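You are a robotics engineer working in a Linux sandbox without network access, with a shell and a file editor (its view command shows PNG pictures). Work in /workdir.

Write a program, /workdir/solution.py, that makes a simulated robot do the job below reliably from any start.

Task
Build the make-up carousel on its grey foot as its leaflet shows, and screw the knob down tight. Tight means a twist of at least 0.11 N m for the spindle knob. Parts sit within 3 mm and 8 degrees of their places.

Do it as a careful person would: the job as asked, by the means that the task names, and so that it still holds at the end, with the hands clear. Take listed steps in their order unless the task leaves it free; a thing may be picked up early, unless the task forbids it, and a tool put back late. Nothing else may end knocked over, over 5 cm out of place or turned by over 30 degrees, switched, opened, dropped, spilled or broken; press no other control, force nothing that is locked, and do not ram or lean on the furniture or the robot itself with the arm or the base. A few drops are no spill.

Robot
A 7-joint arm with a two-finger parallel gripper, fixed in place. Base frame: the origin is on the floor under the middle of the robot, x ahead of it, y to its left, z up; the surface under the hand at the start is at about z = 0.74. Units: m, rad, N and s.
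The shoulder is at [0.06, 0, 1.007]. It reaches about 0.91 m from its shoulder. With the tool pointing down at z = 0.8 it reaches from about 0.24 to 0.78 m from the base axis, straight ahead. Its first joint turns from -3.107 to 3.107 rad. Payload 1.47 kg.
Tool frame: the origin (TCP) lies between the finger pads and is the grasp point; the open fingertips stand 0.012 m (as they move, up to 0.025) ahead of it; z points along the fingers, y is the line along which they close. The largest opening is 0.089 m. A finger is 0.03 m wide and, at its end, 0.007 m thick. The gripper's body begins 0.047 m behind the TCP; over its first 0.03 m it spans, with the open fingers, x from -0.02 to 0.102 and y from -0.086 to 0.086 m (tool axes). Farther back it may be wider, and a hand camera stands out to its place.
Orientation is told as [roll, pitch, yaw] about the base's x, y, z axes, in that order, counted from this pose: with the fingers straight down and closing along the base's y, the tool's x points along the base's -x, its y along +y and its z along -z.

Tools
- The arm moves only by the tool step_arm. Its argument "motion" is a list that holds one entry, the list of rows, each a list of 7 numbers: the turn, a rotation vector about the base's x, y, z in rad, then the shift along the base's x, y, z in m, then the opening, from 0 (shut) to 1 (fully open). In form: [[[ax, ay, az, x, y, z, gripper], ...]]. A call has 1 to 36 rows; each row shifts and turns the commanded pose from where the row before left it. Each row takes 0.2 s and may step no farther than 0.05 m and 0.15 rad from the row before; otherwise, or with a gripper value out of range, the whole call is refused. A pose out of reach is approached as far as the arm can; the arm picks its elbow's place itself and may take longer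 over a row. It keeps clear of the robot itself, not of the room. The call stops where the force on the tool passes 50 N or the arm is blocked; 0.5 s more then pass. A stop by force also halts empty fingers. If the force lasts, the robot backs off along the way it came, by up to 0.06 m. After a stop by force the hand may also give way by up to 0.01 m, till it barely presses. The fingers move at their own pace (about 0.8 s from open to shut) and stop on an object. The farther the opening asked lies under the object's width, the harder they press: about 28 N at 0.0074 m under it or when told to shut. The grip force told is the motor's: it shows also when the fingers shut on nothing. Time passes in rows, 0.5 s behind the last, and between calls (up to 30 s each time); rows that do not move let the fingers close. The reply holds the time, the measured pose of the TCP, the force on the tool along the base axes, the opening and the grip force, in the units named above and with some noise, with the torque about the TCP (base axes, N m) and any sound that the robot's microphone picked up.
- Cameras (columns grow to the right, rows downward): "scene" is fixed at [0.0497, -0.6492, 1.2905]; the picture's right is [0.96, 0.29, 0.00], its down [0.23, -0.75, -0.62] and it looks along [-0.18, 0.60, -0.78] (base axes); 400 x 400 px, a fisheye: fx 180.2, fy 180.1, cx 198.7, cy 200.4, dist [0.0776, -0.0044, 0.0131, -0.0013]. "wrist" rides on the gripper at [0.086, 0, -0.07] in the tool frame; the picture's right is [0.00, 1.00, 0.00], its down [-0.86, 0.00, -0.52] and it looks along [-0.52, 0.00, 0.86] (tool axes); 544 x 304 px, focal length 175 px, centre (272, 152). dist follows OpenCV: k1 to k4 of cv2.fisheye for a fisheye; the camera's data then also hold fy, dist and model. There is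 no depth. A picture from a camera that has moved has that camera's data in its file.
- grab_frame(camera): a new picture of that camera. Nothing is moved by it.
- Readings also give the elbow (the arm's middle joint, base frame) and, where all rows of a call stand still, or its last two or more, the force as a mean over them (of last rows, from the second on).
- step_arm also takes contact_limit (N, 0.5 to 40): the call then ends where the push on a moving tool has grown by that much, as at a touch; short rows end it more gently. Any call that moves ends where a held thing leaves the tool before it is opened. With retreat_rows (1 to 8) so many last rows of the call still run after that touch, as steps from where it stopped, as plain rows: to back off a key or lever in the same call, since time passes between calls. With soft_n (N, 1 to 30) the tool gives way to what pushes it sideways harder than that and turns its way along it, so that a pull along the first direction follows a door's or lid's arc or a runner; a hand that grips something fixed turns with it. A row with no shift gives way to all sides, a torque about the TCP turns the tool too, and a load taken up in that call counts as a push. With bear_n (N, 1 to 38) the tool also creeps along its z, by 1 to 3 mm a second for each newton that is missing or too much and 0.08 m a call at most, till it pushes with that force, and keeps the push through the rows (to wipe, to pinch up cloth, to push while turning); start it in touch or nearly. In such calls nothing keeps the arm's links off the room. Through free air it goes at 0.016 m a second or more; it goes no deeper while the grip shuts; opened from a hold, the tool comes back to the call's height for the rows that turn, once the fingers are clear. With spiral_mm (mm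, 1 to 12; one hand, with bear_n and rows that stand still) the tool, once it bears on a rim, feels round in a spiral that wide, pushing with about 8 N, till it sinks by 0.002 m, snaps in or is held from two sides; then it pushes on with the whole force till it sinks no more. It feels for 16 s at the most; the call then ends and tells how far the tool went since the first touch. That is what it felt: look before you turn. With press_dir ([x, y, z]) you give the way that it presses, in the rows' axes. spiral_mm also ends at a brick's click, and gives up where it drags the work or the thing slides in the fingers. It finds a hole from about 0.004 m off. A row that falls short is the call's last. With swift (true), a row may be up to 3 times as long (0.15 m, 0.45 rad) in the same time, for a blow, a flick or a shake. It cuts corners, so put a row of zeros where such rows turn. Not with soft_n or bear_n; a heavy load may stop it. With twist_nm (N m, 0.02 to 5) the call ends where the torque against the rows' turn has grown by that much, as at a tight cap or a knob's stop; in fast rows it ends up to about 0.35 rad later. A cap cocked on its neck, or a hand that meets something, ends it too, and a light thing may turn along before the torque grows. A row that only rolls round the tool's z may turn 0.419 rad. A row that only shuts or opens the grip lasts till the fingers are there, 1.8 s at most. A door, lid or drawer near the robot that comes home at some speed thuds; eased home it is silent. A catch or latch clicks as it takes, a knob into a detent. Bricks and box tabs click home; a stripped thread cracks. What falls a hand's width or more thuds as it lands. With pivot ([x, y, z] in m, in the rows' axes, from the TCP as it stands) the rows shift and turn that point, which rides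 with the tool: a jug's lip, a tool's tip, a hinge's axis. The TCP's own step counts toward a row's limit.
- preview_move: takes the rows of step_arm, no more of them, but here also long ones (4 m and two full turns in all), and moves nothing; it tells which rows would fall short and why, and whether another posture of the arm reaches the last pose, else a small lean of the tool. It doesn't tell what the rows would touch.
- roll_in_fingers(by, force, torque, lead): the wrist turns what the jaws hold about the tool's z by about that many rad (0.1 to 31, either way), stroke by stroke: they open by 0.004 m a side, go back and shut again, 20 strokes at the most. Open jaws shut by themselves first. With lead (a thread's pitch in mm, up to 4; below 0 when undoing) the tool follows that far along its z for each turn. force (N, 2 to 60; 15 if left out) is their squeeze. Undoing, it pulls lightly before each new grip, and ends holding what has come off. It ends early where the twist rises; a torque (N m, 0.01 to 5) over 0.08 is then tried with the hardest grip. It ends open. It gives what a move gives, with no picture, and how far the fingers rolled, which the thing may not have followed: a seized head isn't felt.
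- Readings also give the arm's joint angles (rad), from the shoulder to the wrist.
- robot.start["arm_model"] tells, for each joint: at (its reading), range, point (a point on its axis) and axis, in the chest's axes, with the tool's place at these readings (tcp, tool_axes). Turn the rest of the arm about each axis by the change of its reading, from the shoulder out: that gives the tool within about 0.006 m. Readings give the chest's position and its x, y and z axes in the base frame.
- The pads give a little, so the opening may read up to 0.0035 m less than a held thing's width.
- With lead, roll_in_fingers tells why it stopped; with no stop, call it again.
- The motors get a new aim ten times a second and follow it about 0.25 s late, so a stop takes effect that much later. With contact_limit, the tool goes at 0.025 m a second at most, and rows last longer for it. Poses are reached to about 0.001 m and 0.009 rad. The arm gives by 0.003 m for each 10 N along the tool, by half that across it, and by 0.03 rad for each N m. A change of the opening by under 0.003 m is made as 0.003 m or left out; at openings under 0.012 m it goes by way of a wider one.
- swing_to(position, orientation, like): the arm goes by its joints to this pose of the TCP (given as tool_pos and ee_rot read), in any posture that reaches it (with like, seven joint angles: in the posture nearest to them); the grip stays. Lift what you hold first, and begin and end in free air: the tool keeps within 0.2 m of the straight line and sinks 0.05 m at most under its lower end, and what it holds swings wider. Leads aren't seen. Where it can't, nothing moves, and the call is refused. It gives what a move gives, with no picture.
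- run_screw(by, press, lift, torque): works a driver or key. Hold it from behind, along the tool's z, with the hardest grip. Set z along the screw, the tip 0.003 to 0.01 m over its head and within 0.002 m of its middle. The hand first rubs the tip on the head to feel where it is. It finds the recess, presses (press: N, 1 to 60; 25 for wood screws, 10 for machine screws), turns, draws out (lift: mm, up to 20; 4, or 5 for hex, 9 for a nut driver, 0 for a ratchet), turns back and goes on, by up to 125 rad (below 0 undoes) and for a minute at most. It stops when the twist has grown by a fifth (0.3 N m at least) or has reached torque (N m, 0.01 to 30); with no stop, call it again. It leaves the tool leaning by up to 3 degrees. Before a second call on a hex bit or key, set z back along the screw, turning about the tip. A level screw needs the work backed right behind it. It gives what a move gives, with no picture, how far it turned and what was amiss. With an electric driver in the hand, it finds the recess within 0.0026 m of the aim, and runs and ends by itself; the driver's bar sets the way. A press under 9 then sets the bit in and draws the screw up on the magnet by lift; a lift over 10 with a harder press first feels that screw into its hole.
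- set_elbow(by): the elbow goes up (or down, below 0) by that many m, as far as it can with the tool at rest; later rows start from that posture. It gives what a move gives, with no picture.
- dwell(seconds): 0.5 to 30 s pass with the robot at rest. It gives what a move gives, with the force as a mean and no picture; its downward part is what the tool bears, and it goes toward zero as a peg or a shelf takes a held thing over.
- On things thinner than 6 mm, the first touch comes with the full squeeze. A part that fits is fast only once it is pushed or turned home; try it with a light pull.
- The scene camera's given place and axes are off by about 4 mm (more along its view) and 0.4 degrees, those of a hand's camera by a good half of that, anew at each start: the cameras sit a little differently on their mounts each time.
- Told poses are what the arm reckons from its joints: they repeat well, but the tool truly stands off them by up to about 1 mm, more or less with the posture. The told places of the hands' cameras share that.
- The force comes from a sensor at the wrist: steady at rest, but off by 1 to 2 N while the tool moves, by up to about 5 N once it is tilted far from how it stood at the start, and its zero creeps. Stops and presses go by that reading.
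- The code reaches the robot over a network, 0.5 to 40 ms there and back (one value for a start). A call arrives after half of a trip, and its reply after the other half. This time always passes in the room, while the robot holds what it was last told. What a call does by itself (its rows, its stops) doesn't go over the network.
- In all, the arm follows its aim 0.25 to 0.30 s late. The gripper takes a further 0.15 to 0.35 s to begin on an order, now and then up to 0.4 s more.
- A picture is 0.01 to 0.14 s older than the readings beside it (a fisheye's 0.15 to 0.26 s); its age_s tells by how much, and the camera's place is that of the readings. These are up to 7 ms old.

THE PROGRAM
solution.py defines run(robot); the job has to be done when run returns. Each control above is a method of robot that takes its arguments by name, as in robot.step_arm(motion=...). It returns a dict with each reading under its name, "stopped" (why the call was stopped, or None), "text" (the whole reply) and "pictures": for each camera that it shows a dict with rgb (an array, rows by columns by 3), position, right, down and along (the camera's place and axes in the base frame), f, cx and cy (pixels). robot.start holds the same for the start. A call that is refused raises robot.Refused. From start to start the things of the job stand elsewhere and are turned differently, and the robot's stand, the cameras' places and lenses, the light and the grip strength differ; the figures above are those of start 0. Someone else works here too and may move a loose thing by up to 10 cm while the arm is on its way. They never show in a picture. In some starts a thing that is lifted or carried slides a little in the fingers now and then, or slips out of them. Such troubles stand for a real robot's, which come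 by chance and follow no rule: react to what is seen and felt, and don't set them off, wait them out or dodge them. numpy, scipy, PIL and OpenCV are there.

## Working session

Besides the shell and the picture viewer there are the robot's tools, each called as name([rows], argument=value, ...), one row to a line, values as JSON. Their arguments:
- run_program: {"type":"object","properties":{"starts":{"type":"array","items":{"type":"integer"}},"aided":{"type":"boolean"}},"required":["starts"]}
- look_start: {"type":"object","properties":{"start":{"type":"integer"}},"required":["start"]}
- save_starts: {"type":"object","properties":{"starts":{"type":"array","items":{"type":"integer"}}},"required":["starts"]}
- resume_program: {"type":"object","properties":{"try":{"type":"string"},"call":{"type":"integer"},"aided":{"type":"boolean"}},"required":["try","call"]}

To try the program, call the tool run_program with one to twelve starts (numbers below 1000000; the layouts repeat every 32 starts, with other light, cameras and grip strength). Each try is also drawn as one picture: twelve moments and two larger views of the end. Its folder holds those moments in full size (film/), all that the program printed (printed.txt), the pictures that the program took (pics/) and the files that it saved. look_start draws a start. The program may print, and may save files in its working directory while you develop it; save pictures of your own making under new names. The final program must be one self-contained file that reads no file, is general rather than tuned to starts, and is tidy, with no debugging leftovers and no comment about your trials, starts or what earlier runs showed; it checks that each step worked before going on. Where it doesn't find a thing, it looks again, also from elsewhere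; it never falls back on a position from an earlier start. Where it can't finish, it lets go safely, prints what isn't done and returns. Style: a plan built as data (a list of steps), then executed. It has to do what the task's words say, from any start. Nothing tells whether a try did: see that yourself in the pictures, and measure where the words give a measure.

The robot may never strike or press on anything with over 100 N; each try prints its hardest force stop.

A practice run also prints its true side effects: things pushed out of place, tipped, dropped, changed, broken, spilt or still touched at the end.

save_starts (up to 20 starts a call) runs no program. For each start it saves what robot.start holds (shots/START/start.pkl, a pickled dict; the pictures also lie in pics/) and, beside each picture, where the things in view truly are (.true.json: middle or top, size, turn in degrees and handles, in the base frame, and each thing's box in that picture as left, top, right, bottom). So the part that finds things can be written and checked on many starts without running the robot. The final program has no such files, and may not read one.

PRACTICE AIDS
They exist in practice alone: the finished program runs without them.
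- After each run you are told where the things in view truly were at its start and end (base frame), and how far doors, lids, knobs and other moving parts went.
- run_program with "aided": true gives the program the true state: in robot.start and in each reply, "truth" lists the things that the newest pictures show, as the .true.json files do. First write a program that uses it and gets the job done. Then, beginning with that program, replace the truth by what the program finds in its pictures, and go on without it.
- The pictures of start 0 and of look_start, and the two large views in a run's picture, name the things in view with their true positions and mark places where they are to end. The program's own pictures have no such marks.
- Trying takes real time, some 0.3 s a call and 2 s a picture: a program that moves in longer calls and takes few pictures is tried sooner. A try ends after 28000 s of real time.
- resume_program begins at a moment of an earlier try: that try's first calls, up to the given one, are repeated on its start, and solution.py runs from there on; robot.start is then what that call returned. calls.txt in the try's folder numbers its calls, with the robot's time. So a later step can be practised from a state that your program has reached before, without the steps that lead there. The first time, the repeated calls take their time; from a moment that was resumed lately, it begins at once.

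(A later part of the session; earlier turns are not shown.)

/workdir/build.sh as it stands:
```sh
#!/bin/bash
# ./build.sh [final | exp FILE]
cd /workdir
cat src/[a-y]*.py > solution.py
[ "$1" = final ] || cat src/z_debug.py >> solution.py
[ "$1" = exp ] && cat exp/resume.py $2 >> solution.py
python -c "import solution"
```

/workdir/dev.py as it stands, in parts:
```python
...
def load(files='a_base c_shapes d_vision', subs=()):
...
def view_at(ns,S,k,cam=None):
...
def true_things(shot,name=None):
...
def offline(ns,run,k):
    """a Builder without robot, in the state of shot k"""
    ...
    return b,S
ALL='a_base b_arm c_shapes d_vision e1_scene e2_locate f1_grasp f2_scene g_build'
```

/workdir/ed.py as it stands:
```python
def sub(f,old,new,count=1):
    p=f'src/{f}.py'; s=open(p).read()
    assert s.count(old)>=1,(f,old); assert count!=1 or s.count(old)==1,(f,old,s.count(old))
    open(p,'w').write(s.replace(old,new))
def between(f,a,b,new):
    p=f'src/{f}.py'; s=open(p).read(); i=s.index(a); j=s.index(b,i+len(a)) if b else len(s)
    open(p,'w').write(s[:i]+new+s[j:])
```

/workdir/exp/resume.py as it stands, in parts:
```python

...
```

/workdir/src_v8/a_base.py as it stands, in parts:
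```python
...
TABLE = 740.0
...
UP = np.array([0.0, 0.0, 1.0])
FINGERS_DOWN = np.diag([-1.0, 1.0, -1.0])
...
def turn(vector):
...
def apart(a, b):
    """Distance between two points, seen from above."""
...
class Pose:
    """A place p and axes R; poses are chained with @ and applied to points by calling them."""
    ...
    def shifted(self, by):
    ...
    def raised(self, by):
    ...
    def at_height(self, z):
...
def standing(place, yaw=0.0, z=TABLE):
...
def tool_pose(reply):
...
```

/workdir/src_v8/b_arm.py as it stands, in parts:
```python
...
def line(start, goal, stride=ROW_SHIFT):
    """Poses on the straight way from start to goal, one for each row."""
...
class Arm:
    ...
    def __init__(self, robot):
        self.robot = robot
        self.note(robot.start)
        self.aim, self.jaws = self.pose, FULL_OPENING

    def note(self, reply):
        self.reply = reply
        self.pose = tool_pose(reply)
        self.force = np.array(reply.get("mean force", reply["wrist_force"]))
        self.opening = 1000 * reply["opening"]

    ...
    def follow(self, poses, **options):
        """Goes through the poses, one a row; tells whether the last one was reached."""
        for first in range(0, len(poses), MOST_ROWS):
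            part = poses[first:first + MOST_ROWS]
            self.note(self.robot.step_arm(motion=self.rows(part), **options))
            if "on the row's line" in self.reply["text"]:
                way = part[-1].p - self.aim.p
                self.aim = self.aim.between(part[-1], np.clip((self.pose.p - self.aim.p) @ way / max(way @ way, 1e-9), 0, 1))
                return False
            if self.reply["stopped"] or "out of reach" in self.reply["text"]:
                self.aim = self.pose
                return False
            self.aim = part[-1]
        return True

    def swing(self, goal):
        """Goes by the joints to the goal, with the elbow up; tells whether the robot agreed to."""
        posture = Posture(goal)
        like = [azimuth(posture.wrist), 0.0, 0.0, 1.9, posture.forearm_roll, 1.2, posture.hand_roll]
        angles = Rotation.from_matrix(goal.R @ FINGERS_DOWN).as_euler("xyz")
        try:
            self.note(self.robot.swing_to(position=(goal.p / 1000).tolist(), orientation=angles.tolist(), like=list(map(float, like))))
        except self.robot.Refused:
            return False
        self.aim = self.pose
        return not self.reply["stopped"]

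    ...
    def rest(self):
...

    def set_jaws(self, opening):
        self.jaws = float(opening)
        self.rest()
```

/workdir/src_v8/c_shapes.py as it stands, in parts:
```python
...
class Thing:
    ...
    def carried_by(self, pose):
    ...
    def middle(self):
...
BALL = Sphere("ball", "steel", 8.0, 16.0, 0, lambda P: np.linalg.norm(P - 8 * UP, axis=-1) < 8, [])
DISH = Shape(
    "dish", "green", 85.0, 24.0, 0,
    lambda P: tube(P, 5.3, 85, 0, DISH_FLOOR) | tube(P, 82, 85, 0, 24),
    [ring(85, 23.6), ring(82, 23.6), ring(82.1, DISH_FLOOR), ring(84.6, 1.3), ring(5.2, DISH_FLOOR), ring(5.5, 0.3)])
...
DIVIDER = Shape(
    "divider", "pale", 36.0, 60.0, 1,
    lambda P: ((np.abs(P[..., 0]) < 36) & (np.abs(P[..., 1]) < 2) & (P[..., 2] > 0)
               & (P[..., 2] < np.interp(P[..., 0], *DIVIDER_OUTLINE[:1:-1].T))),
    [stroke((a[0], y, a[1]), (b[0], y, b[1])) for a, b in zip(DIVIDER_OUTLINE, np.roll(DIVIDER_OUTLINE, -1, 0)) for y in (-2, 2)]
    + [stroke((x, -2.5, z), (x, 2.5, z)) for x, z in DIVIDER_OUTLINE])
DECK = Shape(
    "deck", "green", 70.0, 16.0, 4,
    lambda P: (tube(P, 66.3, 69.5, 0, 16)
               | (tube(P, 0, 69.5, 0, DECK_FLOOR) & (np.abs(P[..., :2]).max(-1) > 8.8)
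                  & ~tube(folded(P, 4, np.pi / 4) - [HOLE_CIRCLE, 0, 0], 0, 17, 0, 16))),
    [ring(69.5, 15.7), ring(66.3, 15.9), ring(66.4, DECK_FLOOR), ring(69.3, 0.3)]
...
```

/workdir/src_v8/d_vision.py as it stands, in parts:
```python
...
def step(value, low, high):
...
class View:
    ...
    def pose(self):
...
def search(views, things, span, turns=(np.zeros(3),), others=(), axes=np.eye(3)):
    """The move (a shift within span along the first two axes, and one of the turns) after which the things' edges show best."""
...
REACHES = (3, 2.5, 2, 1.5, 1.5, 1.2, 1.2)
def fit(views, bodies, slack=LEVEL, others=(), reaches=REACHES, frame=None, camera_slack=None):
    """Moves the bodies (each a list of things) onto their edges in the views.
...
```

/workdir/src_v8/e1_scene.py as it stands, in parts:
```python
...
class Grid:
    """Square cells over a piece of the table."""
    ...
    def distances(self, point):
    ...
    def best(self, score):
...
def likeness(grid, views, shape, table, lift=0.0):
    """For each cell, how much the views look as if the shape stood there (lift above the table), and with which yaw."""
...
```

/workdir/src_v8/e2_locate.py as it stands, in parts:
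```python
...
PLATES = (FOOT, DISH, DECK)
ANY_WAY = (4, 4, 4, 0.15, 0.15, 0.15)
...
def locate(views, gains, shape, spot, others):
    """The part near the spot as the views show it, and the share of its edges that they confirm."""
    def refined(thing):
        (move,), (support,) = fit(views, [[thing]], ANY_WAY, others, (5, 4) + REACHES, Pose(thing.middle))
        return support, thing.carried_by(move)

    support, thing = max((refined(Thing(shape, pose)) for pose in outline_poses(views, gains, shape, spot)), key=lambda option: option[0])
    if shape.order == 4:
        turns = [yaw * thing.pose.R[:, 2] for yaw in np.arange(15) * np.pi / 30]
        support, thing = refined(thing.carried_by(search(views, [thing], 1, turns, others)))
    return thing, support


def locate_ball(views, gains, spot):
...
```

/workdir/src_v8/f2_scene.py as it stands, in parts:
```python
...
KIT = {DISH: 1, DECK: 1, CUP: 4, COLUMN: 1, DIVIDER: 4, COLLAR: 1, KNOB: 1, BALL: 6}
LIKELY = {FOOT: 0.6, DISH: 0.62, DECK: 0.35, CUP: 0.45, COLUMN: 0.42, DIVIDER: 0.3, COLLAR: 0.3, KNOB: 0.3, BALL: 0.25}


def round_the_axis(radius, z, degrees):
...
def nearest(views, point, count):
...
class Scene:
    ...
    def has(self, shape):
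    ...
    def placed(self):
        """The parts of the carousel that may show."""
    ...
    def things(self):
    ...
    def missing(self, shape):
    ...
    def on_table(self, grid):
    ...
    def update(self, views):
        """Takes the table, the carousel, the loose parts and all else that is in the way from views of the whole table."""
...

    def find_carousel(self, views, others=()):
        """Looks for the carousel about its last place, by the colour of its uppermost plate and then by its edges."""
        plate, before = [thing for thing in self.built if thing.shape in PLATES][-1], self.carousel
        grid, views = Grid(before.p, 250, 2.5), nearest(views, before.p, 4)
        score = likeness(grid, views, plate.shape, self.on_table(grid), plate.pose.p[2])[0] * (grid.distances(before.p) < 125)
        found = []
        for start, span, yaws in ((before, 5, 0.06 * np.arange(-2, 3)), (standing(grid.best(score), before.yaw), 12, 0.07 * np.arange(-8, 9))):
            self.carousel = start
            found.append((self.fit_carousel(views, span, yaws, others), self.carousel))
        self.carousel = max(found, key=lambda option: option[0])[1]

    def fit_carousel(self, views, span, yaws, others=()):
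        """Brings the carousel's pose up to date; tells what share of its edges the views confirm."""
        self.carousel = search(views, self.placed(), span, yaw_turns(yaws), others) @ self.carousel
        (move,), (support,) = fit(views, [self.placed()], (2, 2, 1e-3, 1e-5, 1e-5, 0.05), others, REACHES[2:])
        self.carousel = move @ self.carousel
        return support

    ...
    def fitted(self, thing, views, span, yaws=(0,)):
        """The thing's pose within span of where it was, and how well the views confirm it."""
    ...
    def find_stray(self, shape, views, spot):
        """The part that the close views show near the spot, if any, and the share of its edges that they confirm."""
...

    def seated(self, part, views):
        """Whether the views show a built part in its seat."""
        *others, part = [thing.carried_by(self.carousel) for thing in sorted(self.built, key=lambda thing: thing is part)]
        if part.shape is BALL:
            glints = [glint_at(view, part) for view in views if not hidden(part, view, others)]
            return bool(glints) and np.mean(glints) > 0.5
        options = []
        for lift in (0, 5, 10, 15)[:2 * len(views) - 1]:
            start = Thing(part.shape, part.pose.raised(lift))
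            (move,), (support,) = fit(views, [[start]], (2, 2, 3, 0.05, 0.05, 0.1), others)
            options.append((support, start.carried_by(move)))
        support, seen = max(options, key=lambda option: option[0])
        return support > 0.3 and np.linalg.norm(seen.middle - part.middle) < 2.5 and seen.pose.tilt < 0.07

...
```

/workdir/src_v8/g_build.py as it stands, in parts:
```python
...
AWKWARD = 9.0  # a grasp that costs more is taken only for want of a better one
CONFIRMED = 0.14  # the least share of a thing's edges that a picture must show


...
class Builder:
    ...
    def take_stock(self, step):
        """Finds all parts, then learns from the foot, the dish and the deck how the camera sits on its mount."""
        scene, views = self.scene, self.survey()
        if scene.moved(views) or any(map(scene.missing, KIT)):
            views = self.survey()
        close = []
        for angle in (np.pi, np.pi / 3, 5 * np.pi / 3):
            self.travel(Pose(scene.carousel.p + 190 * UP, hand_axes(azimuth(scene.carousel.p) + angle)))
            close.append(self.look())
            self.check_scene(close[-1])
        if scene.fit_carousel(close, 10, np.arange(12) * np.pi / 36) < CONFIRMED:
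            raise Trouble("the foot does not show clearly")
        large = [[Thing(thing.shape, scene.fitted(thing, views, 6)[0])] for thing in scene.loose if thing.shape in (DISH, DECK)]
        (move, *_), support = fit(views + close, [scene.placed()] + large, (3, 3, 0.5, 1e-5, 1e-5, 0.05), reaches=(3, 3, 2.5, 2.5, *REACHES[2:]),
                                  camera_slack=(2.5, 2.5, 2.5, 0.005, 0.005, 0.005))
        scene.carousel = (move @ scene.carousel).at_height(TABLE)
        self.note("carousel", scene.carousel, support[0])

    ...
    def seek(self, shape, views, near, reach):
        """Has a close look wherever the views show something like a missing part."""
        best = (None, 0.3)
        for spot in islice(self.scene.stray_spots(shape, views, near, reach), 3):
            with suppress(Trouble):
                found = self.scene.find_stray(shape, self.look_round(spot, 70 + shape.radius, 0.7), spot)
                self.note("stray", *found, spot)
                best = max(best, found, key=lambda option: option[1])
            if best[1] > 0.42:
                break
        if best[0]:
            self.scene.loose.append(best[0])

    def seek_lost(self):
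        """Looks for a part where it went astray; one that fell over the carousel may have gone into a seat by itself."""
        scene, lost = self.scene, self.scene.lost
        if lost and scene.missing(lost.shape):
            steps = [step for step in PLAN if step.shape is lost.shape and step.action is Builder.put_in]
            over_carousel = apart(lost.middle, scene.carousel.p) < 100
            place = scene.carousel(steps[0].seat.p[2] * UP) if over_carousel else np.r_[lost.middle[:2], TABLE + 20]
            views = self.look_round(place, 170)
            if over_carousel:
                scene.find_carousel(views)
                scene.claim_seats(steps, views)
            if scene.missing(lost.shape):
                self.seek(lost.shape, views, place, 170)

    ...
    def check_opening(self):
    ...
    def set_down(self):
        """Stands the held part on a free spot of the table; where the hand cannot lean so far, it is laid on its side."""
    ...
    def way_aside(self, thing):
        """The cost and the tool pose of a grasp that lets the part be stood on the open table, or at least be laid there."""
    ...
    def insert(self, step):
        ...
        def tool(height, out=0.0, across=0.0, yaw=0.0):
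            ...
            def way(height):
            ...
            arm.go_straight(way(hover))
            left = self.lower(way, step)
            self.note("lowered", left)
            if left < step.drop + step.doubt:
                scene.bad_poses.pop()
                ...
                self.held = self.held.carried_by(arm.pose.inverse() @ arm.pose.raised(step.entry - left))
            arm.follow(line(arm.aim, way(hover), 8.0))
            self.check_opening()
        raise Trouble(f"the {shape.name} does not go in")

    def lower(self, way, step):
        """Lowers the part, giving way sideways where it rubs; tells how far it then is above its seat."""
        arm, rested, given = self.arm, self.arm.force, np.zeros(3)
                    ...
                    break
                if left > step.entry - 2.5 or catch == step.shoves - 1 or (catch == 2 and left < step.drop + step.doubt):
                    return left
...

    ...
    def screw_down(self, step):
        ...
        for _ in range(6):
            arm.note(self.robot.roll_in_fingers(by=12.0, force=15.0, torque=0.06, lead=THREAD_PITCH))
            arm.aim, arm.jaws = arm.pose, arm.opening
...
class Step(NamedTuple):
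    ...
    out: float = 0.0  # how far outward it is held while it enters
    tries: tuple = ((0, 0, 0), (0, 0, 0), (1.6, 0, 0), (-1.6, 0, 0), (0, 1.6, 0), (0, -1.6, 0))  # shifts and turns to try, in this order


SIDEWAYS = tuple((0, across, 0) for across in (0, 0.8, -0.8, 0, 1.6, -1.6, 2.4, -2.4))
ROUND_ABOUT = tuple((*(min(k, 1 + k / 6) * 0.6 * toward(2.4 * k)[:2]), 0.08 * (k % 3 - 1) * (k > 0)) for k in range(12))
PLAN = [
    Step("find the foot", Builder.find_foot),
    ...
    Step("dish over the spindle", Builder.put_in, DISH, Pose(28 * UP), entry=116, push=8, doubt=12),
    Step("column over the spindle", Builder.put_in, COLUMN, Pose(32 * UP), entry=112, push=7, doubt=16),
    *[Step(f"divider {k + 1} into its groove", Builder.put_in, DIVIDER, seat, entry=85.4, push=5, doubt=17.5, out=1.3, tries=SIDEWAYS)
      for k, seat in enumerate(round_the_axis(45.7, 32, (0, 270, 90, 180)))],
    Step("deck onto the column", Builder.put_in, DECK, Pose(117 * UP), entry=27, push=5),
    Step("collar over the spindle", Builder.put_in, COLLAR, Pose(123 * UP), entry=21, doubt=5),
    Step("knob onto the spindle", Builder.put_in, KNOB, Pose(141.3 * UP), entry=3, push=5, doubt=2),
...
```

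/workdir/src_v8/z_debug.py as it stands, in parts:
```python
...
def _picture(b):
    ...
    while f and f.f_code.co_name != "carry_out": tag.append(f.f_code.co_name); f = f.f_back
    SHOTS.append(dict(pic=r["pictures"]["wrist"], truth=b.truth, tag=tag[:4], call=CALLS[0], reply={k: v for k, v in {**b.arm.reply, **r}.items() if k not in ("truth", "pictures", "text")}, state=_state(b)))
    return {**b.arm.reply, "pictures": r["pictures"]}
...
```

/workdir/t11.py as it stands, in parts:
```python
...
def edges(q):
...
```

```bash
cd /workdir && cat > /tmp/p1.py <<'EOF'
from ed import *
# 1. arm height offset
sub('b_arm','''        self.robot = robot
        self.note(robot.start)
''','''        self.robot, self.lift = robot, 0.0  # lift: how much higher the tool stands than it is told
        self.read(robot.start)
''')
sub('b_arm','''    def note(self, reply):
        self.reply = reply
        self.pose = tool_pose(reply)
''','''    def read(self, reply):
        self.reply = {**reply, "tool_pos": np.add(reply["tool_pos"], self.lift * UP / 1000)}
        self.pose = tool_pose(self.reply)
''')
sub('b_arm','self.note(self.robot.step_arm','self.read(self.robot.step_arm')
sub('b_arm','''        angles = Rotation.from_matrix(goal.R @ FINGERS_DOWN).as_euler("xyz")
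        try:
            self.note(self.robot.swing_to(position=(goal.p / 1000).tolist(), orientation''','''        place, angles = goal.raised(-self.lift).p / 1000, Rotation.from_matrix(goal.R @ FINGERS_DOWN).as_euler("xyz")
        try:
            self.read(self.robot.swing_to(position=place.tolist(), orientation''')
sub('b_arm','''    def set_jaws(self, opening):''','''    def correct_height(self, by):
        self.lift, self.aim = self.lift + by, self.aim.raised(by)
        self.rest()

    def set_jaws(self, opening):''')
sub('g_build','arm.note(self.robot.roll','arm.read(self.robot.roll')
sub('g_build','''the dish and the deck how the camera sits on its mount."""''','''the dish and the deck how the camera sits on its mount and how high the tool stands."""''')
between('g_build','        large = [[Thing(thing.shape, scene.fitted','        self.note("carousel", scene.carousel, support[0])','''        bodies = [scene.placed()] + [[Thing(thing.shape, scene.fitted(thing, views, 6)[0])] for thing in scene.loose if thing.shape in (DISH, DECK)]
        moves, support = fit(views + close, bodies, (3, 3, 3, 1e-5, 1e-5, 0.05), reaches=(3, 3, 2.5, 2.5, *REACHES[2:]),
                             camera_slack=(2.5, 2.5, 2.5, 0.005, 0.005, 0.005))
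        scene.carousel = (moves[0] @ scene.carousel).at_height(TABLE)
        self.arm.correct_height(np.clip(TABLE - 0.3 - np.median([move(things[0].pose.p)[2] for move, things in zip(moves, bodies)]), -3, 3))
        self.note("lift", self.arm.lift)
''')
sub('z_debug','{**b.arm.reply, **r}.items()','{**r, **b.arm.reply}.items()')
sub('f2_scene','''        return support > 0.3 and np.linalg.norm(seen.middle - part.middle) < 2.5 and seen.pose.tilt < 0.07''',
'''        return support > 0.3 and apart(seen.middle, part.middle) < 2.5 and -4 < (seen.middle - part.middle)[2] < 2.5 and seen.pose.tilt < 0.07''')
# 2. divider on the rim
sub('g_build','''            arm.follow(line(arm.aim, way(hover), 8.0))
            self.check_opening()
''','''            arm.follow(line(arm.aim, way(hover), 8.0))
            self.check_opening()
            if step.meets_rim(left):  # that may have tipped it in the fingers
                self.set_down()
                break
''')
sub('g_build','''                if left > step.entry - 2.5 or catch == step.shoves - 1 or (catch == 2 and left < step.drop + step.doubt):''',
'''                if left > step.entry - 2.5 or step.meets_rim(left) or catch == step.shoves - 1 or (catch == 2 and left < step.drop + step.doubt):''')
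sub('g_build','''# shifts and turns to try, in this order
''','''# shifts and turns to try, in this order

    def meets_rim(self, level):
        """Whether the part is a divider that may stand on the dish's rim at this height above its seat."""
        return self.shape is DIVIDER and self.doubt <= level < 23
''')
sub('g_build','doubt=17.5','doubt=16')
# 4. collar
sub('g_build','entry=21, doubt=5)','entry=21, push=4, shoves=2, doubt=5, tries=ROUND_ABOUT)')
EOF
python /tmp/p1.py && ./build.sh && cat t43.py && grep -n "collar" runs/047_start339/log.txt | cut -c1-170 | head -40
```

```text
import dev,numpy as np,cv2,sys,time,re,glob
ns=dev.load(dev.ALL); globals().update({k:v for k,v in ns.items() if not k.startswith('__')})
np.set_printoptions(suppress=True,precision=0,linewidth=200)
N={s.name:s for s in KIT}
for run in sys.argv[1:]:
  for f in sorted(glob.glob(f'runs/{run}*/log.txt')):
    D=None
    for l in open(f):
        m=re.search(r'#(\d+) c\d+\] stray (knob|cup|collar) .*\] ([\d.]+) \[(.*?)\] \| err \[(.*?)\] mytilt (\d+) yaw (\S+) tilt (\d+)',l)
        if not m or np.linalg.norm(np.array(m[5].split(),float))>15 or (abs(int(m[6])-int(m[8]))<8 and float(m[3])>0.36): continue
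        k=int(m[1]); b,S=dev.offline(ns,f[5:-8],k); s=b.scene
        V=[dev.view_at(ns,S,j,b.camera) for j in range(k-2,k+1) if S[j]['tag'][1]=='look_round']
        t0=time.time(); t,sup=s.find_stray(N[m[2]],V,np.array(m[4].split(),float))
        print(f[5:-8],k,m[2],'was',m[3],m[6],'true',m[8],'now %.2f %.0f'%(sup,np.degrees(t.pose.tilt)),'%.0fs'%(time.time()-t0))
6:[90 #16 c54] sight collar [ 363.46 -304.59  740.  ] r[-0.0, 0.0, 0.0] 0.62
7:[92 #17 c56] sight collar [ 363.69 -304.46  740.  ] r[-0.0, 0.0, 0.0] 0.45
8:[97 #18 c60] gripped collar [-0.01  0.05 26.2 ] r[-2.492, 1.912, -0.001] 0.28
9:[115 #18 c67] set down collar [ 318. -568.  740.] r[0.0, 0.0, 0.262]
154:[738 #90 c469] STEP collar over the spindle
155:[746 #91 c473] sight collar [ 318.56 -568.06  740.  ] r[-0.0, -0.0, 0.261] 0.63 | err [ 0.6 -0.1  0. ] mytilt 0 yaw 0 tilt 0
156:[748 #92 c475] sight collar [ 323.15 -567.24  740.  ] r[-0.0, -0.0, 0.261] 0.01 | err [68.2 29.8  0. ] mytilt 0 yaw 0 tilt 0
157:[748 #92 c475] TROUBLE the collar is not where it was || []
158:[796 #98 c503] stray collar [ 255.   -597.02  740.  ] r[0.0, 0.0, -0.001] 0.66 [ 254.56 -596.06  748.  ] | err [ 0. -0.  0.] mytilt 0 yaw 0 tilt 0
160:[868 #110 c541] sight collar [ 255.01 -596.6   740.  ] r[-0.0, 0.0, -0.0] 0.63 | err [0.  0.4 0. ] mytilt 0 yaw 0 tilt 0
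161:[870 #111 c543] sight collar [ 255.17 -596.53  740.  ] r[0.0, 0.0, -0.0] 0.50 | err [0.2 0.5 0. ] mytilt 0 yaw 0 tilt 0
162:[876 #112 c547] gripped collar [-0.55  0.03 27.5 ] r[-2.484, 1.919, -0.001] 0.32 | err [ 0.7 -0.2 -0. ] mytilt 0 yaw 0 tilt 0
164:[886 #113 c552] hold collar [-0.55  0.03 27.5 ] r[-2.484, 1.919, -0.001] 0.50 0.29 0.29 | err [-0.5 -0.7 -0.8] mytilt 0 yaw 0 tilt 0
166:[890 #114 c555] hold collar [-0.55  0.03 27.5 ] r[-2.484, 1.919, -0.001] 0.00 0.29 0.29 | err [-0.3  0.2 -0.2] mytilt 0 yaw 0 tilt 0
175:[916 #115 c574] UNSEATED collar 1  | err [ 0.8 -0.1 -3. ] mytilt 0 yaw 0 tilt 13
176:[938 #118 c586] UNSEATED collar 3  | err [ 0.8 -0.1 -3. ] mytilt 0 yaw 0 tilt 13
177:[938 #118 c586] TROUBLE the collar is not in its seat || []
178:[960 #121 c600] UNSEATED collar 3  | err [ 0.5  0.2 -3. ] mytilt 0 yaw 0 tilt 13
179:[999 #124 c613] stray collar [ 363.78 -171.99  856.62] r[-1.292, 0.475, 0.065] 0.18 [ 364.81 -166.06  848.  ] | err [-34.7  26.7 -13.4] mytilt 79 yaw 0 tilt 13
180:[1019 #127 c626] stray collar [ 346.86 -186.73  758.61] r[1.617, 0.002, 0.82] 0.13 [ 336.81 -190.06  743.  ] | err [ -50.6    2.9 -112.3] mytilt 89 yaw 0 tilt 13
181:[1040 #130 c639] stray collar [ 393.73 -127.    757.34] r[-0.568, -1.077, -0.046] 0.12 [ 384.81 -126.06  748.  ] | err [ -10.4   69.3 -111.9] mytilt 70 yaw 0 tilt 13
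182:[1080 #141 c673] surveyed missing {'collar': 1} moved [] carousel [ 400.45 -193.55  740.  ] r[0.0, -0.0, 0.147]
183:[1128 #144 c685] UNSEATED collar 3  | err [ 0.4  0.2 -3. ] mytilt 0 yaw 0 tilt 13
184:[1167 #147 c697] stray collar [ 377.16 -168.23  843.3 ] r[0.931, -0.948, -0.604] 0.18 [ 364.45 -165.55  848.  ] | err [-27.2  23.8 -26.4] mytilt 75 yaw 0 tilt 13
187:[1192 #150 c713] stray collar [ 346.28 -185.09  759.63] r[1.6, 0.028, 0.858] 0.15 [ 332.45 -193.55  743.  ] | err [ -51.1    4.7 -111.2] mytilt 88 yaw 0 tilt 13
188:[1219 #153 c727] stray collar [ 663.1  -589.59  774.35] r[-1.466, 0.031, -0.029] 0.09 [ 660.43 -577.83  763.  ]
189:[1240 #156 c739] stray collar [ 707.52 -563.78  762.67] r[1.251, 0.668, -0.903] 0.14 [ 696.43 -577.83  758.  ]
190:[1262 #159 c752] stray collar [ 399.3  -194.1   866.37] r[0.037, 0.223, -0.003] 0.62 [ 400.43 -193.83  878.  ] | err [ 0.4 -0.3  0.2] mytilt 13 yaw 0 tilt 13
191:[1272 #160 c756] sight collar [ 399.99 -193.98  866.37] r[0.037, 0.223, -0.004] 0.67 | err [ 1.1 -0.2  0.2] mytilt 13 yaw 0 tilt 13
192:[1274 #161 c758] sight collar [ 399.74 -194.03  866.37] r[0.039, 0.223, -0.028] 0.46 | err [ 0.8 -0.2  0.2] mytilt 13 yaw 0 tilt 13
193:[1279 #162 c762] gripped collar [-0.89  0.1  25.83] r[-3.092, 0.251, -0.348] 0.37 | err [ 1.1 -0.8  0.2] mytilt 13 yaw 0 tilt 13
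194:[1296 #162 c769] set down collar [516. -26. 740.] r[0.0, 0.0, 0.0] | err [ 116.  168. -126.] mytilt 0 yaw 0 tilt 13
195:[1300 #163 c773] sight collar [515.41 -25.4  740.  ] r[-0.0, -0.0, 0.0] 0.64 | err [0.4 0.6 0. ] mytilt 0 yaw 0 tilt 0
196:[1302 #164 c775] sight collar [515.7  -25.82 740.  ] r[-0.0, 0.0, 0.001] 0.45 | err [0.7 0.2 0. ] mytilt 0 yaw 0 tilt 0
197:[1307 #165 c779] gripped collar [-0.6  -0.07 26.7 ] r[3.142, -0.002, 0.0] 0.37 | err [ 0.7  0.2 -0. ] mytilt 0 yaw 0 tilt 0
199:[1316 #166 c784] hold collar [-0.6  -0.07 26.7 ] r[3.142, -0.002, 0.0] 0.00 0.28 0.28 | err [-0.   0.4  0.4] mytilt 0 yaw 0 tilt 0
201:[1320 #167 c787] hold collar [-0.6  -0.07 26.7 ] r[3.142, -0.002, 0.0] 0.00 0.29 0.29 | err [ 0.7 -0.1 -0.2] mytilt 0 yaw 0 tilt 0
```

```bash
cd /workdir && cut -c1-170 runs/047_start343/log.txt | awk '/STEP dish/{p=1} p' | grep -v refused | head -40; grep -h -A12 "STEP collar" runs/04[67]*/log.txt | grep "level" | awk '$6=="False" && $7>1.5' | cut -c1-120
```

```text
[329 #45 c211] STEP dish over the spindle
[334 #46 c215] sight dish [384.23 668.3  740.  ] r[-0.0, 0.0, 0.0] 0.47 | err [-3.8 -0.7 -0. ] mytilt 0 yaw 0 tilt 0
[336 #47 c217] sight dish [383.23 667.02 740.  ] r[-0.0, 0.0, 0.0] 0.35 | err [-4.8 -2.  -0. ] mytilt 0 yaw 0 tilt 0
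[342 #48 c221] gripped dish [-0.43 81.5  31.03] r[1.568, 2.721, -0.003] 0.22 | err [-2.4 -1.2  0. ] mytilt 0 yaw 0 tilt 0
[343 #48 c222] seat cost 0.32
[350 #49 c226] hold dish [-0.42 81.51 35.03] r[1.568, 2.721, -0.003] -4.00 0.39 0.28 | err [-1.6  0.8 -3. ] mytilt 0 yaw 0 tilt 1
[350 #49 c226] carousel [414.24 464.13 740.  ] r[-0.0, 0.0, -0.567] 0.35 | err [-0.8 -0.9 -0. ] mytilt 0 yaw -0 tilt 0
[354 #50 c229] hold dish [-0.42 81.51 35.03] r[1.568, 2.721, -0.003] 0.00 0.40 0.40 | err [-1.6  0.5 -2. ] mytilt 0 yaw 0 tilt 1
[359 #50 c232]   level 109 True 109.30 [ 0.14 -0.3   0.3 ] [0.09, 0.12, 0.0]
[362 #50 c234]   level 94 True 94.40 [-2.23  0.66  0.58] [0.07, 0.15, -0.04]
[368 #50 c236]   level 26 True 26.50 [-2.86  0.94  2.15] [-0.04, 0.08, -0.08]
[370 #50 c238]   level 24 True 23.80 [-0.66 -0.01  0.43] [0.02, 0.1, -0.03]
[374 #50 c240]   level -1.00 True -0.40 [ 0.09 -0.06 -0.01] [0.06, 0.11, 0.0]
[374 #50 c240] lowered -0.40
[382 #51 c246] carousel [414.24 464.52 740.  ] r[-0.0, 0.0, -0.507] 0.39 | err [-0.8 -0.5 -0. ] mytilt 0 yaw 3 tilt 0
[382 #51 c246] UNSEATED dish 1  | err [-0.8  0.5 -0. ] mytilt 0 yaw 0 tilt 0
[403 #54 c258] UNSEATED dish 3  | err [-0.8  0.5 -0. ] mytilt 0 yaw 0 tilt 0
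[403 #54 c258] TROUBLE the dish is not in its seat || []
[425 #57 c272] UNSEATED dish 3  | err [ 33.9 -17.3   0. ] mytilt 0 yaw 0 tilt 0
[447 #60 c284] stray dish [414.66 463.32 765.18] r[0.0, 0.0, 0.696] 0.63 [358.24 484.52 748.  ] | err [-0.3 -0.7 -2.8] mytilt 0 yaw 0 tilt 0
[484 #71 c318] surveyed missing {} moved ['foot'] carousel [453.01 442.38 740.  ] r[-0.0, -0.0, -0.451]
[495 #72 c322] sight dish [414.85 462.49 765.18] r[-0.0, 0.0, 0.696] 0.63 | err [-0.1 -1.5 -2.8] mytilt 0 yaw 0 tilt 0
[497 #73 c324] sight dish [415.04 462.97 765.18] r[-0.0, -0.0, 0.696] 0.59 | err [ 0.  -1.  -2.8] mytilt 0 yaw 0 tilt 0
[503 #74 c328] gripped dish [-0.43 83.14 30.92] r[3.115, 0.409, 0.003] 0.57 | err [ 0.2 -0.9 -2.8] mytilt 0 yaw 0 tilt 0
[528 #74 c337] set down dish [ 440. -222.  740.] r[0.0, 0.0, 0.0] | err [  26. -686.  -28.] mytilt 0 yaw 0 tilt 0
[535 #75 c341] sight dish [ 439.97 -224.05  740.  ] r[0.0, 0.0, -0.0] 0.45 | err [-2. -2. -0.] mytilt 0 yaw 0 tilt 0
[537 #76 c343] sight dish [ 438.75 -225.25  740.  ] r[-0.0, -0.0, 0.0] 0.52 | err [-3.2 -3.3 -0. ] mytilt 0 yaw 0 tilt 0
[542 #77 c347] gripped dish [ -0.63 -80.26  31.44] r[2.897, -1.204, -0.001] 0.39 | err [-3.2 -1.6 -0. ] mytilt 0 yaw 0 tilt 0
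[544 #77 c348] seat cost 0.35
[558 #78 c353] hold dish [ -0.63 -80.26  31.44] r[2.897, -1.204, -0.001] -0.50 0.36 0.36 | err [ 0.7 -2.3 -0.8] mytilt 0 yaw 0 tilt 0
[558 #78 c353] carousel [454.19 442.24 740.  ] r[0.0, -0.0, -0.512] 0.12 | err [ 39.2 -22.8   0. ] mytilt 0 yaw 3 tilt 0
[558 #78 c353] TROUBLE the carousel is not where it was || []
[583 #78 c361] set down dish [ 440. -222.  740.] r[0.0, 0.0, 0.0] | err [  48. -757. -191.] mytilt 0 yaw 0 tilt 0
[622 #89 c395] surveyed missing {} moved [] carousel [413.86 462.96 740.  ] r[-0.0, -0.0, -0.589]
[637 #90 c400] sight dish [ 441.72 -219.61  740.  ] r[0.0, -0.0, -0.0] 0.65 | err [-0.3  1.4 -0. ] mytilt 0 yaw 0 tilt 0
[639 #91 c402] sight dish [ 441.84 -218.65  740.  ] r[0.0, -0.0, -0.0] 0.53 | err [-0.2  2.3 -0. ] mytilt 0 yaw 0 tilt 0
[644 #92 c406] gripped dish [ 0.13 80.21 31.35] r[-3.113, 0.411, 0.0] 0.34 | err [-0.4  2.3  0. ] mytilt 0 yaw 0 tilt 0
[646 #92 c407] seat cost 0.33
[659 #93 c413] hold dish [ 0.13 80.21 31.35] r[-3.113, 0.411, 0.0] -2.00 0.37 0.35 | err [-2.7  0.9 -0. ] mytilt 0 yaw 0 tilt 1
[659 #93 c413] carousel [413.75 463.19 740.  ] r[-0.0, -0.0, -0.47] 0.32 | err [-1.2 -1.8 -0. ] mytilt 0 yaw 5 tilt 0
[800 #95 c492]   level -1.00 False 8.00 [ 0.2   0.04 -0.05] [-0.02, -0.01, -0.01]
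[803 #95 c494]   level -1.00 False 7.40 [ 0.02  0.04 -0.12] [-0.03, -0.04, -0.01]
[828 #101 c527]   level -1.00 False 8.30 [ 0.04 -0.24  0.04] [0.05, 0.01, 0.02]
[830 #101 c529]   level -1.00 False 8.30 [ 0.18 -0.08  0.2 ] [0.04, 0.02, 0.01]
[833 #101 c531]   level -1.00 False 8.20 [ 0.04 -0.3  -0.06] [0.03, 0.02, -0.01]
[836 #101 c533]   level -1.00 False 7.90 [ 0.02 -0.16 -0.1 ] [0.02, 0.01, -0.01]
[804 #95 c500]   level -1.00 False 7.70 [ 0.25 -0.43  0.11] [0.08, 0.1, 0.0]
[806 #95 c502]   level -1.00 False 7.50 [-0.25 -0.35 -0.2 ] [0.06, 0.03, -0.01]
[837 #98 c514]   level -1.00 False 8.20 [ 0.09  0.11 -0.05] [0.0, -0.05, 0.01]
[784 #97 c502]   level -1.00 False 8.40 [-0.02  0.23 -0.12] [0.0, 0.0, 0.0]
[786 #97 c504]   level -1.00 False 8.20 [-0.03  0.33  0.01] [0.02, 0.03, 0.0]
[789 #97 c506]   level -1.00 False 8.20 [-0.09  0.33  0.17] [0.08, 0.0, 0.0]
[791 #97 c508]   level -1.00 False 8.10 [-0.01  0.09 -0.09] [0.04, 0.02, -0.01]
[858 #104 c542]   level -1.00 False 8.00 [-0.02  0.   -0.19] [-0.07, 0.06, 0.01]
[860 #104 c544]   level -1.00 False 8.00 [-0.02  0.24 -0.04] [-0.12, 0.07, 0.01]
[863 #104 c546]   level -1.00 False 7.80 [ 0.17  0.21 -0.13] [-0.12, 0.1, 0.01]
[865 #104 c548]   level -1.00 False 7.60 [ 0.14  0.1  -0.03] [-0.1, 0.08, 0.01]
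[784 #95 c489]   level -1.00 False 8.00 [-0.38  0.18  0.03] [-0.04, 0.07, -0.01]
[787 #95 c491]   level -1.00 False 7.90 [-0.37  0.18  0.11] [-0.06, 0.11, -0.01]
[789 #95 c493]   level -1.00 False 7.60 [-0.23  0.03 -0.09] [-0.03, 0.1, -0.01]
[786 #95 c491]   level -1.00 False 7.90 [ 0.02 -0.05 -0.07] [-0.05, -0.04, 0.02]
```

```bash
cd /workdir && for f in runs/04[4-7]*/log.txt; do awk -v f=$f '/STEP collar/{p=1} /STEP knob/{p=0} p && /level -1.00/ {s=s" "substr($6,1,1)$7} p&&/lowered/{s=s" |"} END{if (length(s)>14) print substr(f,6,12), s}' $f; done
```

```text
046_start327  F8.00 F7.40 T1.00 |
046_start328  F8.30 F8.30 F8.20 F7.90 T-0.40 |
046_start330  F7.70 F7.50 T-0.20 |
047_start336  F8.40 F8.20 F8.20 F8.10 F7.80 F7.50 | T-0.30 |
047_start337  F8.00 F8.00 F7.80 F7.60 F7.40 F7.10 | F7.40 F7.40 F7.10 T-0.70 |
047_start338  F8.00 F7.90 F7.60 T-0.30 |
047_start339  F7.70 F7.50 F7.30 F1.40 T1.30 | T-0.00 |
```

```bash
cd /workdir && cat > t58.py <<'EOF'
import dev,numpy as np,sys,re,glob
ns=dev.load(dev.ALL,[("        self.carousel = max(found, key=lambda option: option[0])[1]","        self.found = found\n        self.carousel = max(found, key=lambda option: option[0])[1]")]); globals().update({k:v for k,v in ns.items() if not k.startswith('__')})
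for run in sys.argv[1:]:
  for f in sorted(glob.glob(f'runs/{run}*/log.txt')):
    ks=[int(re.search(r'#(\d+)',l)[1]) for l in open(f) if ' surveyed ' in l][1:5]
    if not ks: continue
    for k in ks:
        b,S=dev.offline(ns,f[5:-8],k); s=b.scene
        V=[dev.view_at(ns,S,j,b.camera) for j in range(k-10,k+1)]
        T=[c for j in range(k-10,k+1) for n,c,t in dev.true_things(S[j]) if n=='foot']
        if not T: continue
        b0=s.carousel; s.find_carousel(V); o=[(round(u,2),round(apart(p.p,T[-1]))) for u,p in s.found]
        s.carousel=b0.shifted([60,30,0]); s.find_carousel(V); o2=[(round(u,2),round(apart(p.p,T[-1]))) for u,p in s.found]
        print(f[5:-8],k,s.built[-1].shape.name,*[f'{a:.2f}/{c}' for a,c in o],'| moved',*[f'{a:.2f}/{c}' for a,c in o2],flush=True)
EOF
timeout 560 python t58.py 047 2>&1 | tail -40
```

```text
047_start332 104 divider 0.48/1 0.48/1 | moved 0.09/65 0.48/1
047_start332 127 divider 0.47/1 0.47/1 | moved 0.06/64 0.47/1
047_start332 150 divider 0.47/1 0.47/1 | moved 0.08/64 0.49/1
047_start332 172 divider 0.46/1 0.46/1 | moved 0.07/64 0.46/1
047_start334 47 ball 0.32/0 0.32/0 | moved 0.05/62 0.32/0
047_start338 140 cup 0.53/1 0.05/57 | moved 0.08/65 0.05/57
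047_start339 109 deck 0.54/1 0.54/1 | moved 0.04/63 0.53/1
047_start339 141 deck 0.45/1 0.45/1 | moved 0.05/63 0.47/1
047_start342 68 ball 0.31/0 0.30/0 | moved 0.03/62 0.30/0
047_start342 134 deck 0.43/0 0.42/1 | moved 0.08/62 0.42/1
047_start343 71 ball 0.05/44 0.04/41 | moved 0.03/100 0.04/42
047_start343 89 ball 0.11/48 0.37/2 | moved 0.03/103 0.35/2
047_start343 115 ball 0.04/25 0.05/71 | moved 0.03/82 0.04/71
047_start343 127 ball 0.05/75 0.04/41 | moved 0.04/137 0.05/42
```

```bash
cd /workdir && cat > /tmp/p2.py <<'EOF'
from ed import *
between('f2_scene','    def find_carousel(self','    def fit_carousel(','''    def find_carousel(self, views, others=()):
        """Looks for the carousel about its last place, by the colour of its plates and then by its edges."""
        before = self.carousel
        grid, views = Grid(before.p, 250, 2.5), nearest(views, before.p, 4)
        starts, found = [(before, 5, 0.06 * np.arange(-2, 3))], [(0.16, before)]
        for plate in [thing for thing in self.built if thing.shape in PLATES][self.has(DISH):]:
            score = likeness(grid, views, plate.shape, self.on_table(grid), plate.pose.p[2])[0] * (grid.distances(before.p) < 125)
            starts.append((standing(grid.best(score), before.yaw), 12, 0.07 * np.arange(-8, 9)))
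        for self.carousel, span, yaws in starts:
            found.append((self.fit_carousel(views, span, yaws, others), self.carousel))
        self.carousel = max(found, key=lambda option: option[0])[1]

''')
sub('f2_scene','''        for self.carousel, span, yaws in starts:
''','''        for start, span, yaws in starts:
            self.carousel = start
''')
EOF
python /tmp/p2.py && timeout 560 python t58.py 047_start33[89] 046_start32[0-5] 2>&1 | tail -40
```

```text
047_start338 140 cup 0.16/1 0.53/1 0.53/1 0.05/57 | moved 0.16/68 0.08/65 0.53/1 0.05/57
047_start339 109 deck 0.16/0 0.54/1 0.54/1 0.54/1 | moved 0.16/67 0.04/63 0.53/1 0.53/1
047_start339 141 deck 0.16/1 0.45/1 0.45/1 0.45/1 | moved 0.16/68 0.05/63 0.46/1 0.47/1
046_start320 67 ball 0.16/2 0.37/3 0.37/3 | moved 0.16/65 0.06/61 0.38/3
046_start321 23 foot 0.16/1 0.50/2 0.50/2 | moved 0.16/68 0.04/63 0.50/1
046_start321 95 column 0.16/0 0.53/0 0.53/0 | moved 0.16/67 0.05/65 0.52/0
046_start321 146 divider 0.16/1 0.54/1 0.54/1 | moved 0.16/67 0.05/67 0.54/1
046_start321 178 deck 0.16/1 0.54/1 0.54/1 0.53/1 | moved 0.16/67 0.05/63 0.52/1 0.53/1
046_start322 110 divider 0.16/0 0.24/0 0.24/0 | moved 0.16/67 0.04/64 0.24/0
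```

```bash
cd /workdir && cat > t59.py <<'EOF'
import dev,numpy as np,sys,time
ns=dev.load(dev.ALL); globals().update({k:v for k,v in ns.items() if not k.startswith('__')})
np.set_printoptions(suppress=True,precision=1,linewidth=200)
N={s.name:s for s in KIT}
for run,name,k0,kstate in [('047_start332','divider',88,91),('047_start332','divider',91,91),('047_start339','collar',116,119),('047_start339','collar',119,119)]:
    b,S=dev.offline(ns,run,kstate); s=b.scene; shape=N[name]
    V=[dev.view_at(ns,S,j,b.camera) for j in range(k0,k0+3)]
    part=[x for x in S[k0-1 if k0<kstate else kstate-4]['state']['built'] if x[0]==name][-1]; placed=Thing(shape,s.carousel@Pose(*part[1]))
    t0=time.time(); t,sup=s.find_stray(shape,V,placed.middle)
    T=min([(c,x) for j in range(k0,k0+3) for n,c,x in dev.true_things(S[j]) if n==name],key=lambda o:np.linalg.norm(o[0]-placed.middle))
    print(run,k0,'sup %.2f'%sup,'err',t.middle-T[0],'tilt %.0f'%np.degrees(t.pose.tilt),T[1]['tilt'],'%.0fs'%(time.time()-t0))
    t0=time.time(); R=[]
    for lift in (0,5,10,15):
      for vec in [np.zeros(3)]+[a*placed.pose.R[:,i] for a in (-.2,.2,-.4,.4) for i in (0,1)]:
        st=placed.carried_by(Pose(placed.middle+lift*UP,turn(vec))@Pose(-placed.middle)); (m,),(u,)=fit(V,[[st]],ANY_WAY,s.things(),(5,4)+REACHES,Pose(st.middle)); R.append((u,st.carried_by(m)))
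    u,t=max(R,key=lambda o:o[0]); print('   edges: sup %.2f'%u,'err',t.middle-T[0],'tilt %.0f'%np.degrees(t.pose.tilt),'%.0fs'%(time.time()-t0),np.sort([r[0] for r in R])[::-1][:8]*100)
EOF
timeout 560 python t59.py
```

```text
047_start332 88 sup 0.54 err [-0.1  0.2  0.1] tilt 22 22 2s
   edges: sup 0.56 err [ 0.3 -0.2 -0. ] tilt 21 5s [55.5 55.2 55.1 53.1 52.8 52.4 52.2 38. ]
047_start332 91 sup 0.49 err [ 0.5 -0.1  0.2] tilt 20 22 2s
   edges: sup 0.47 err [-0.   0.4  0.4] tilt 22 5s [47.5 47.3 47.  46.8 45.5 44.1 36.3 34.8]
047_start339 116 sup 0.62 err [0.5 0.1 0. ] tilt 13 13 2s
   edges: sup 0.57 err [0.4 0.  0.4] tilt 16 3s [57.5 56.5 56.4 56.1 56.  55.9 55.7 55.7]
047_start339 119 sup 0.58 err [ 0.4 -0.  -0.1] tilt 10 13 2s
   edges: sup 0.55 err [ 0.4 -0.   0.4] tilt 16 3s [55.1 54.5 53.9 52.6 52.6 52.4 52.2 52.1]
```

```bash
cd /workdir && cat > /tmp/p3.py <<'EOF'
from ed import *
sub('g_build','''                scene.claim_seats(steps, views)
''','''                scene.claim_seats(steps, views)
                scene.claim_askew(lost.shape, views, np.r_[lost.middle[:2], place[2] + lost.shape.height / 2])
''')
sub('f2_scene','''    def seated(self, part, views):''','''    def claim_askew(self, shape, views, spot):
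        """Counts a missing part as loose where it shows near the spot, which is the middle of its seat."""
        if self.missing(shape) and shape is not BALL:
            thing, support = self.find_stray(shape, views, spot)
            if support > CLEAR:
                self.loose.append(thing)

    def seated(self, part, views):''')
sub('f2_scene','''        return thing, support

    def claim_seats''','''        known = any(other.shape is shape and np.linalg.norm(other.middle - thing.middle) < 8 for other in others)
        return thing, support * (not known)

    def claim_seats''')
sub('g_build','if best[1] > 0.42:','if best[1] > CLEAR:')
sub('g_build','''CONFIRMED = 0.14  # the least share of a thing's edges that a picture must show
''','')
sub('g_build','best = (None, 0.3)','best = (None, FAIR)')
sub('f2_scene','return support > 0.3 and','return support > FAIR and')
sub('f2_scene','[(0.16, before)]','[(CONFIRMED, before)]')
sub('f2_scene','''BALL: 0.25}
''','''BALL: 0.25}
CONFIRMED, FAIR, CLEAR = 0.14, 0.3, 0.42  # shares of a thing's edges that pictures show
''')
EOF
python /tmp/p3.py && ./build.sh && cat > t60.py <<'EOF'
import dev,numpy as np,sys,time
ns=dev.load(dev.ALL); globals().update({k:v for k,v in ns.items() if not k.startswith('__')})
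np.set_printoptions(suppress=True,precision=2,linewidth=200)
N={s.name:s for s in KIT}
for run,name,k0,kstate in [('047_start332','divider',91,91),('047_start339','collar',119,119)]:
    b,S=dev.offline(ns,run,kstate); s=b.scene; shape=N[name]
    V=[dev.view_at(ns,S,j,b.camera) for j in range(k0,k0+3)]
    part=[x for x in S[kstate-4]['state']['built'] if x[0]==name][-1]; placed=Thing(shape,s.carousel@Pose(*part[1]))
    s.claim_askew(shape,V,placed.middle); t=s.loose[-1]; c,tool=b.way_aside(t); print(t.shape.name,t.pose.tilt,c,tool.p,tool.R[:,2])
    s.loose.pop()
    if shape is DIVIDER:
        o=[x for x in s.placed() if x.shape is DIVIDER][0]; th,u=s.find_stray(shape,V,o.middle); print('dup',u,th.middle-o.middle)
EOF
python t60.py
```

```text
divider 0.34693764077365513 1.2437468398384475 [163.75 424.12 842.79] [-0.01 -0.01 -1.  ]
dup 0.3852880503001966 [ 46.59 -20.31 -10.25]
collar 0.1799551734118791 1.050169549373774 [ 400.59 -194.07  892.52] [-0. -0. -1.]
```

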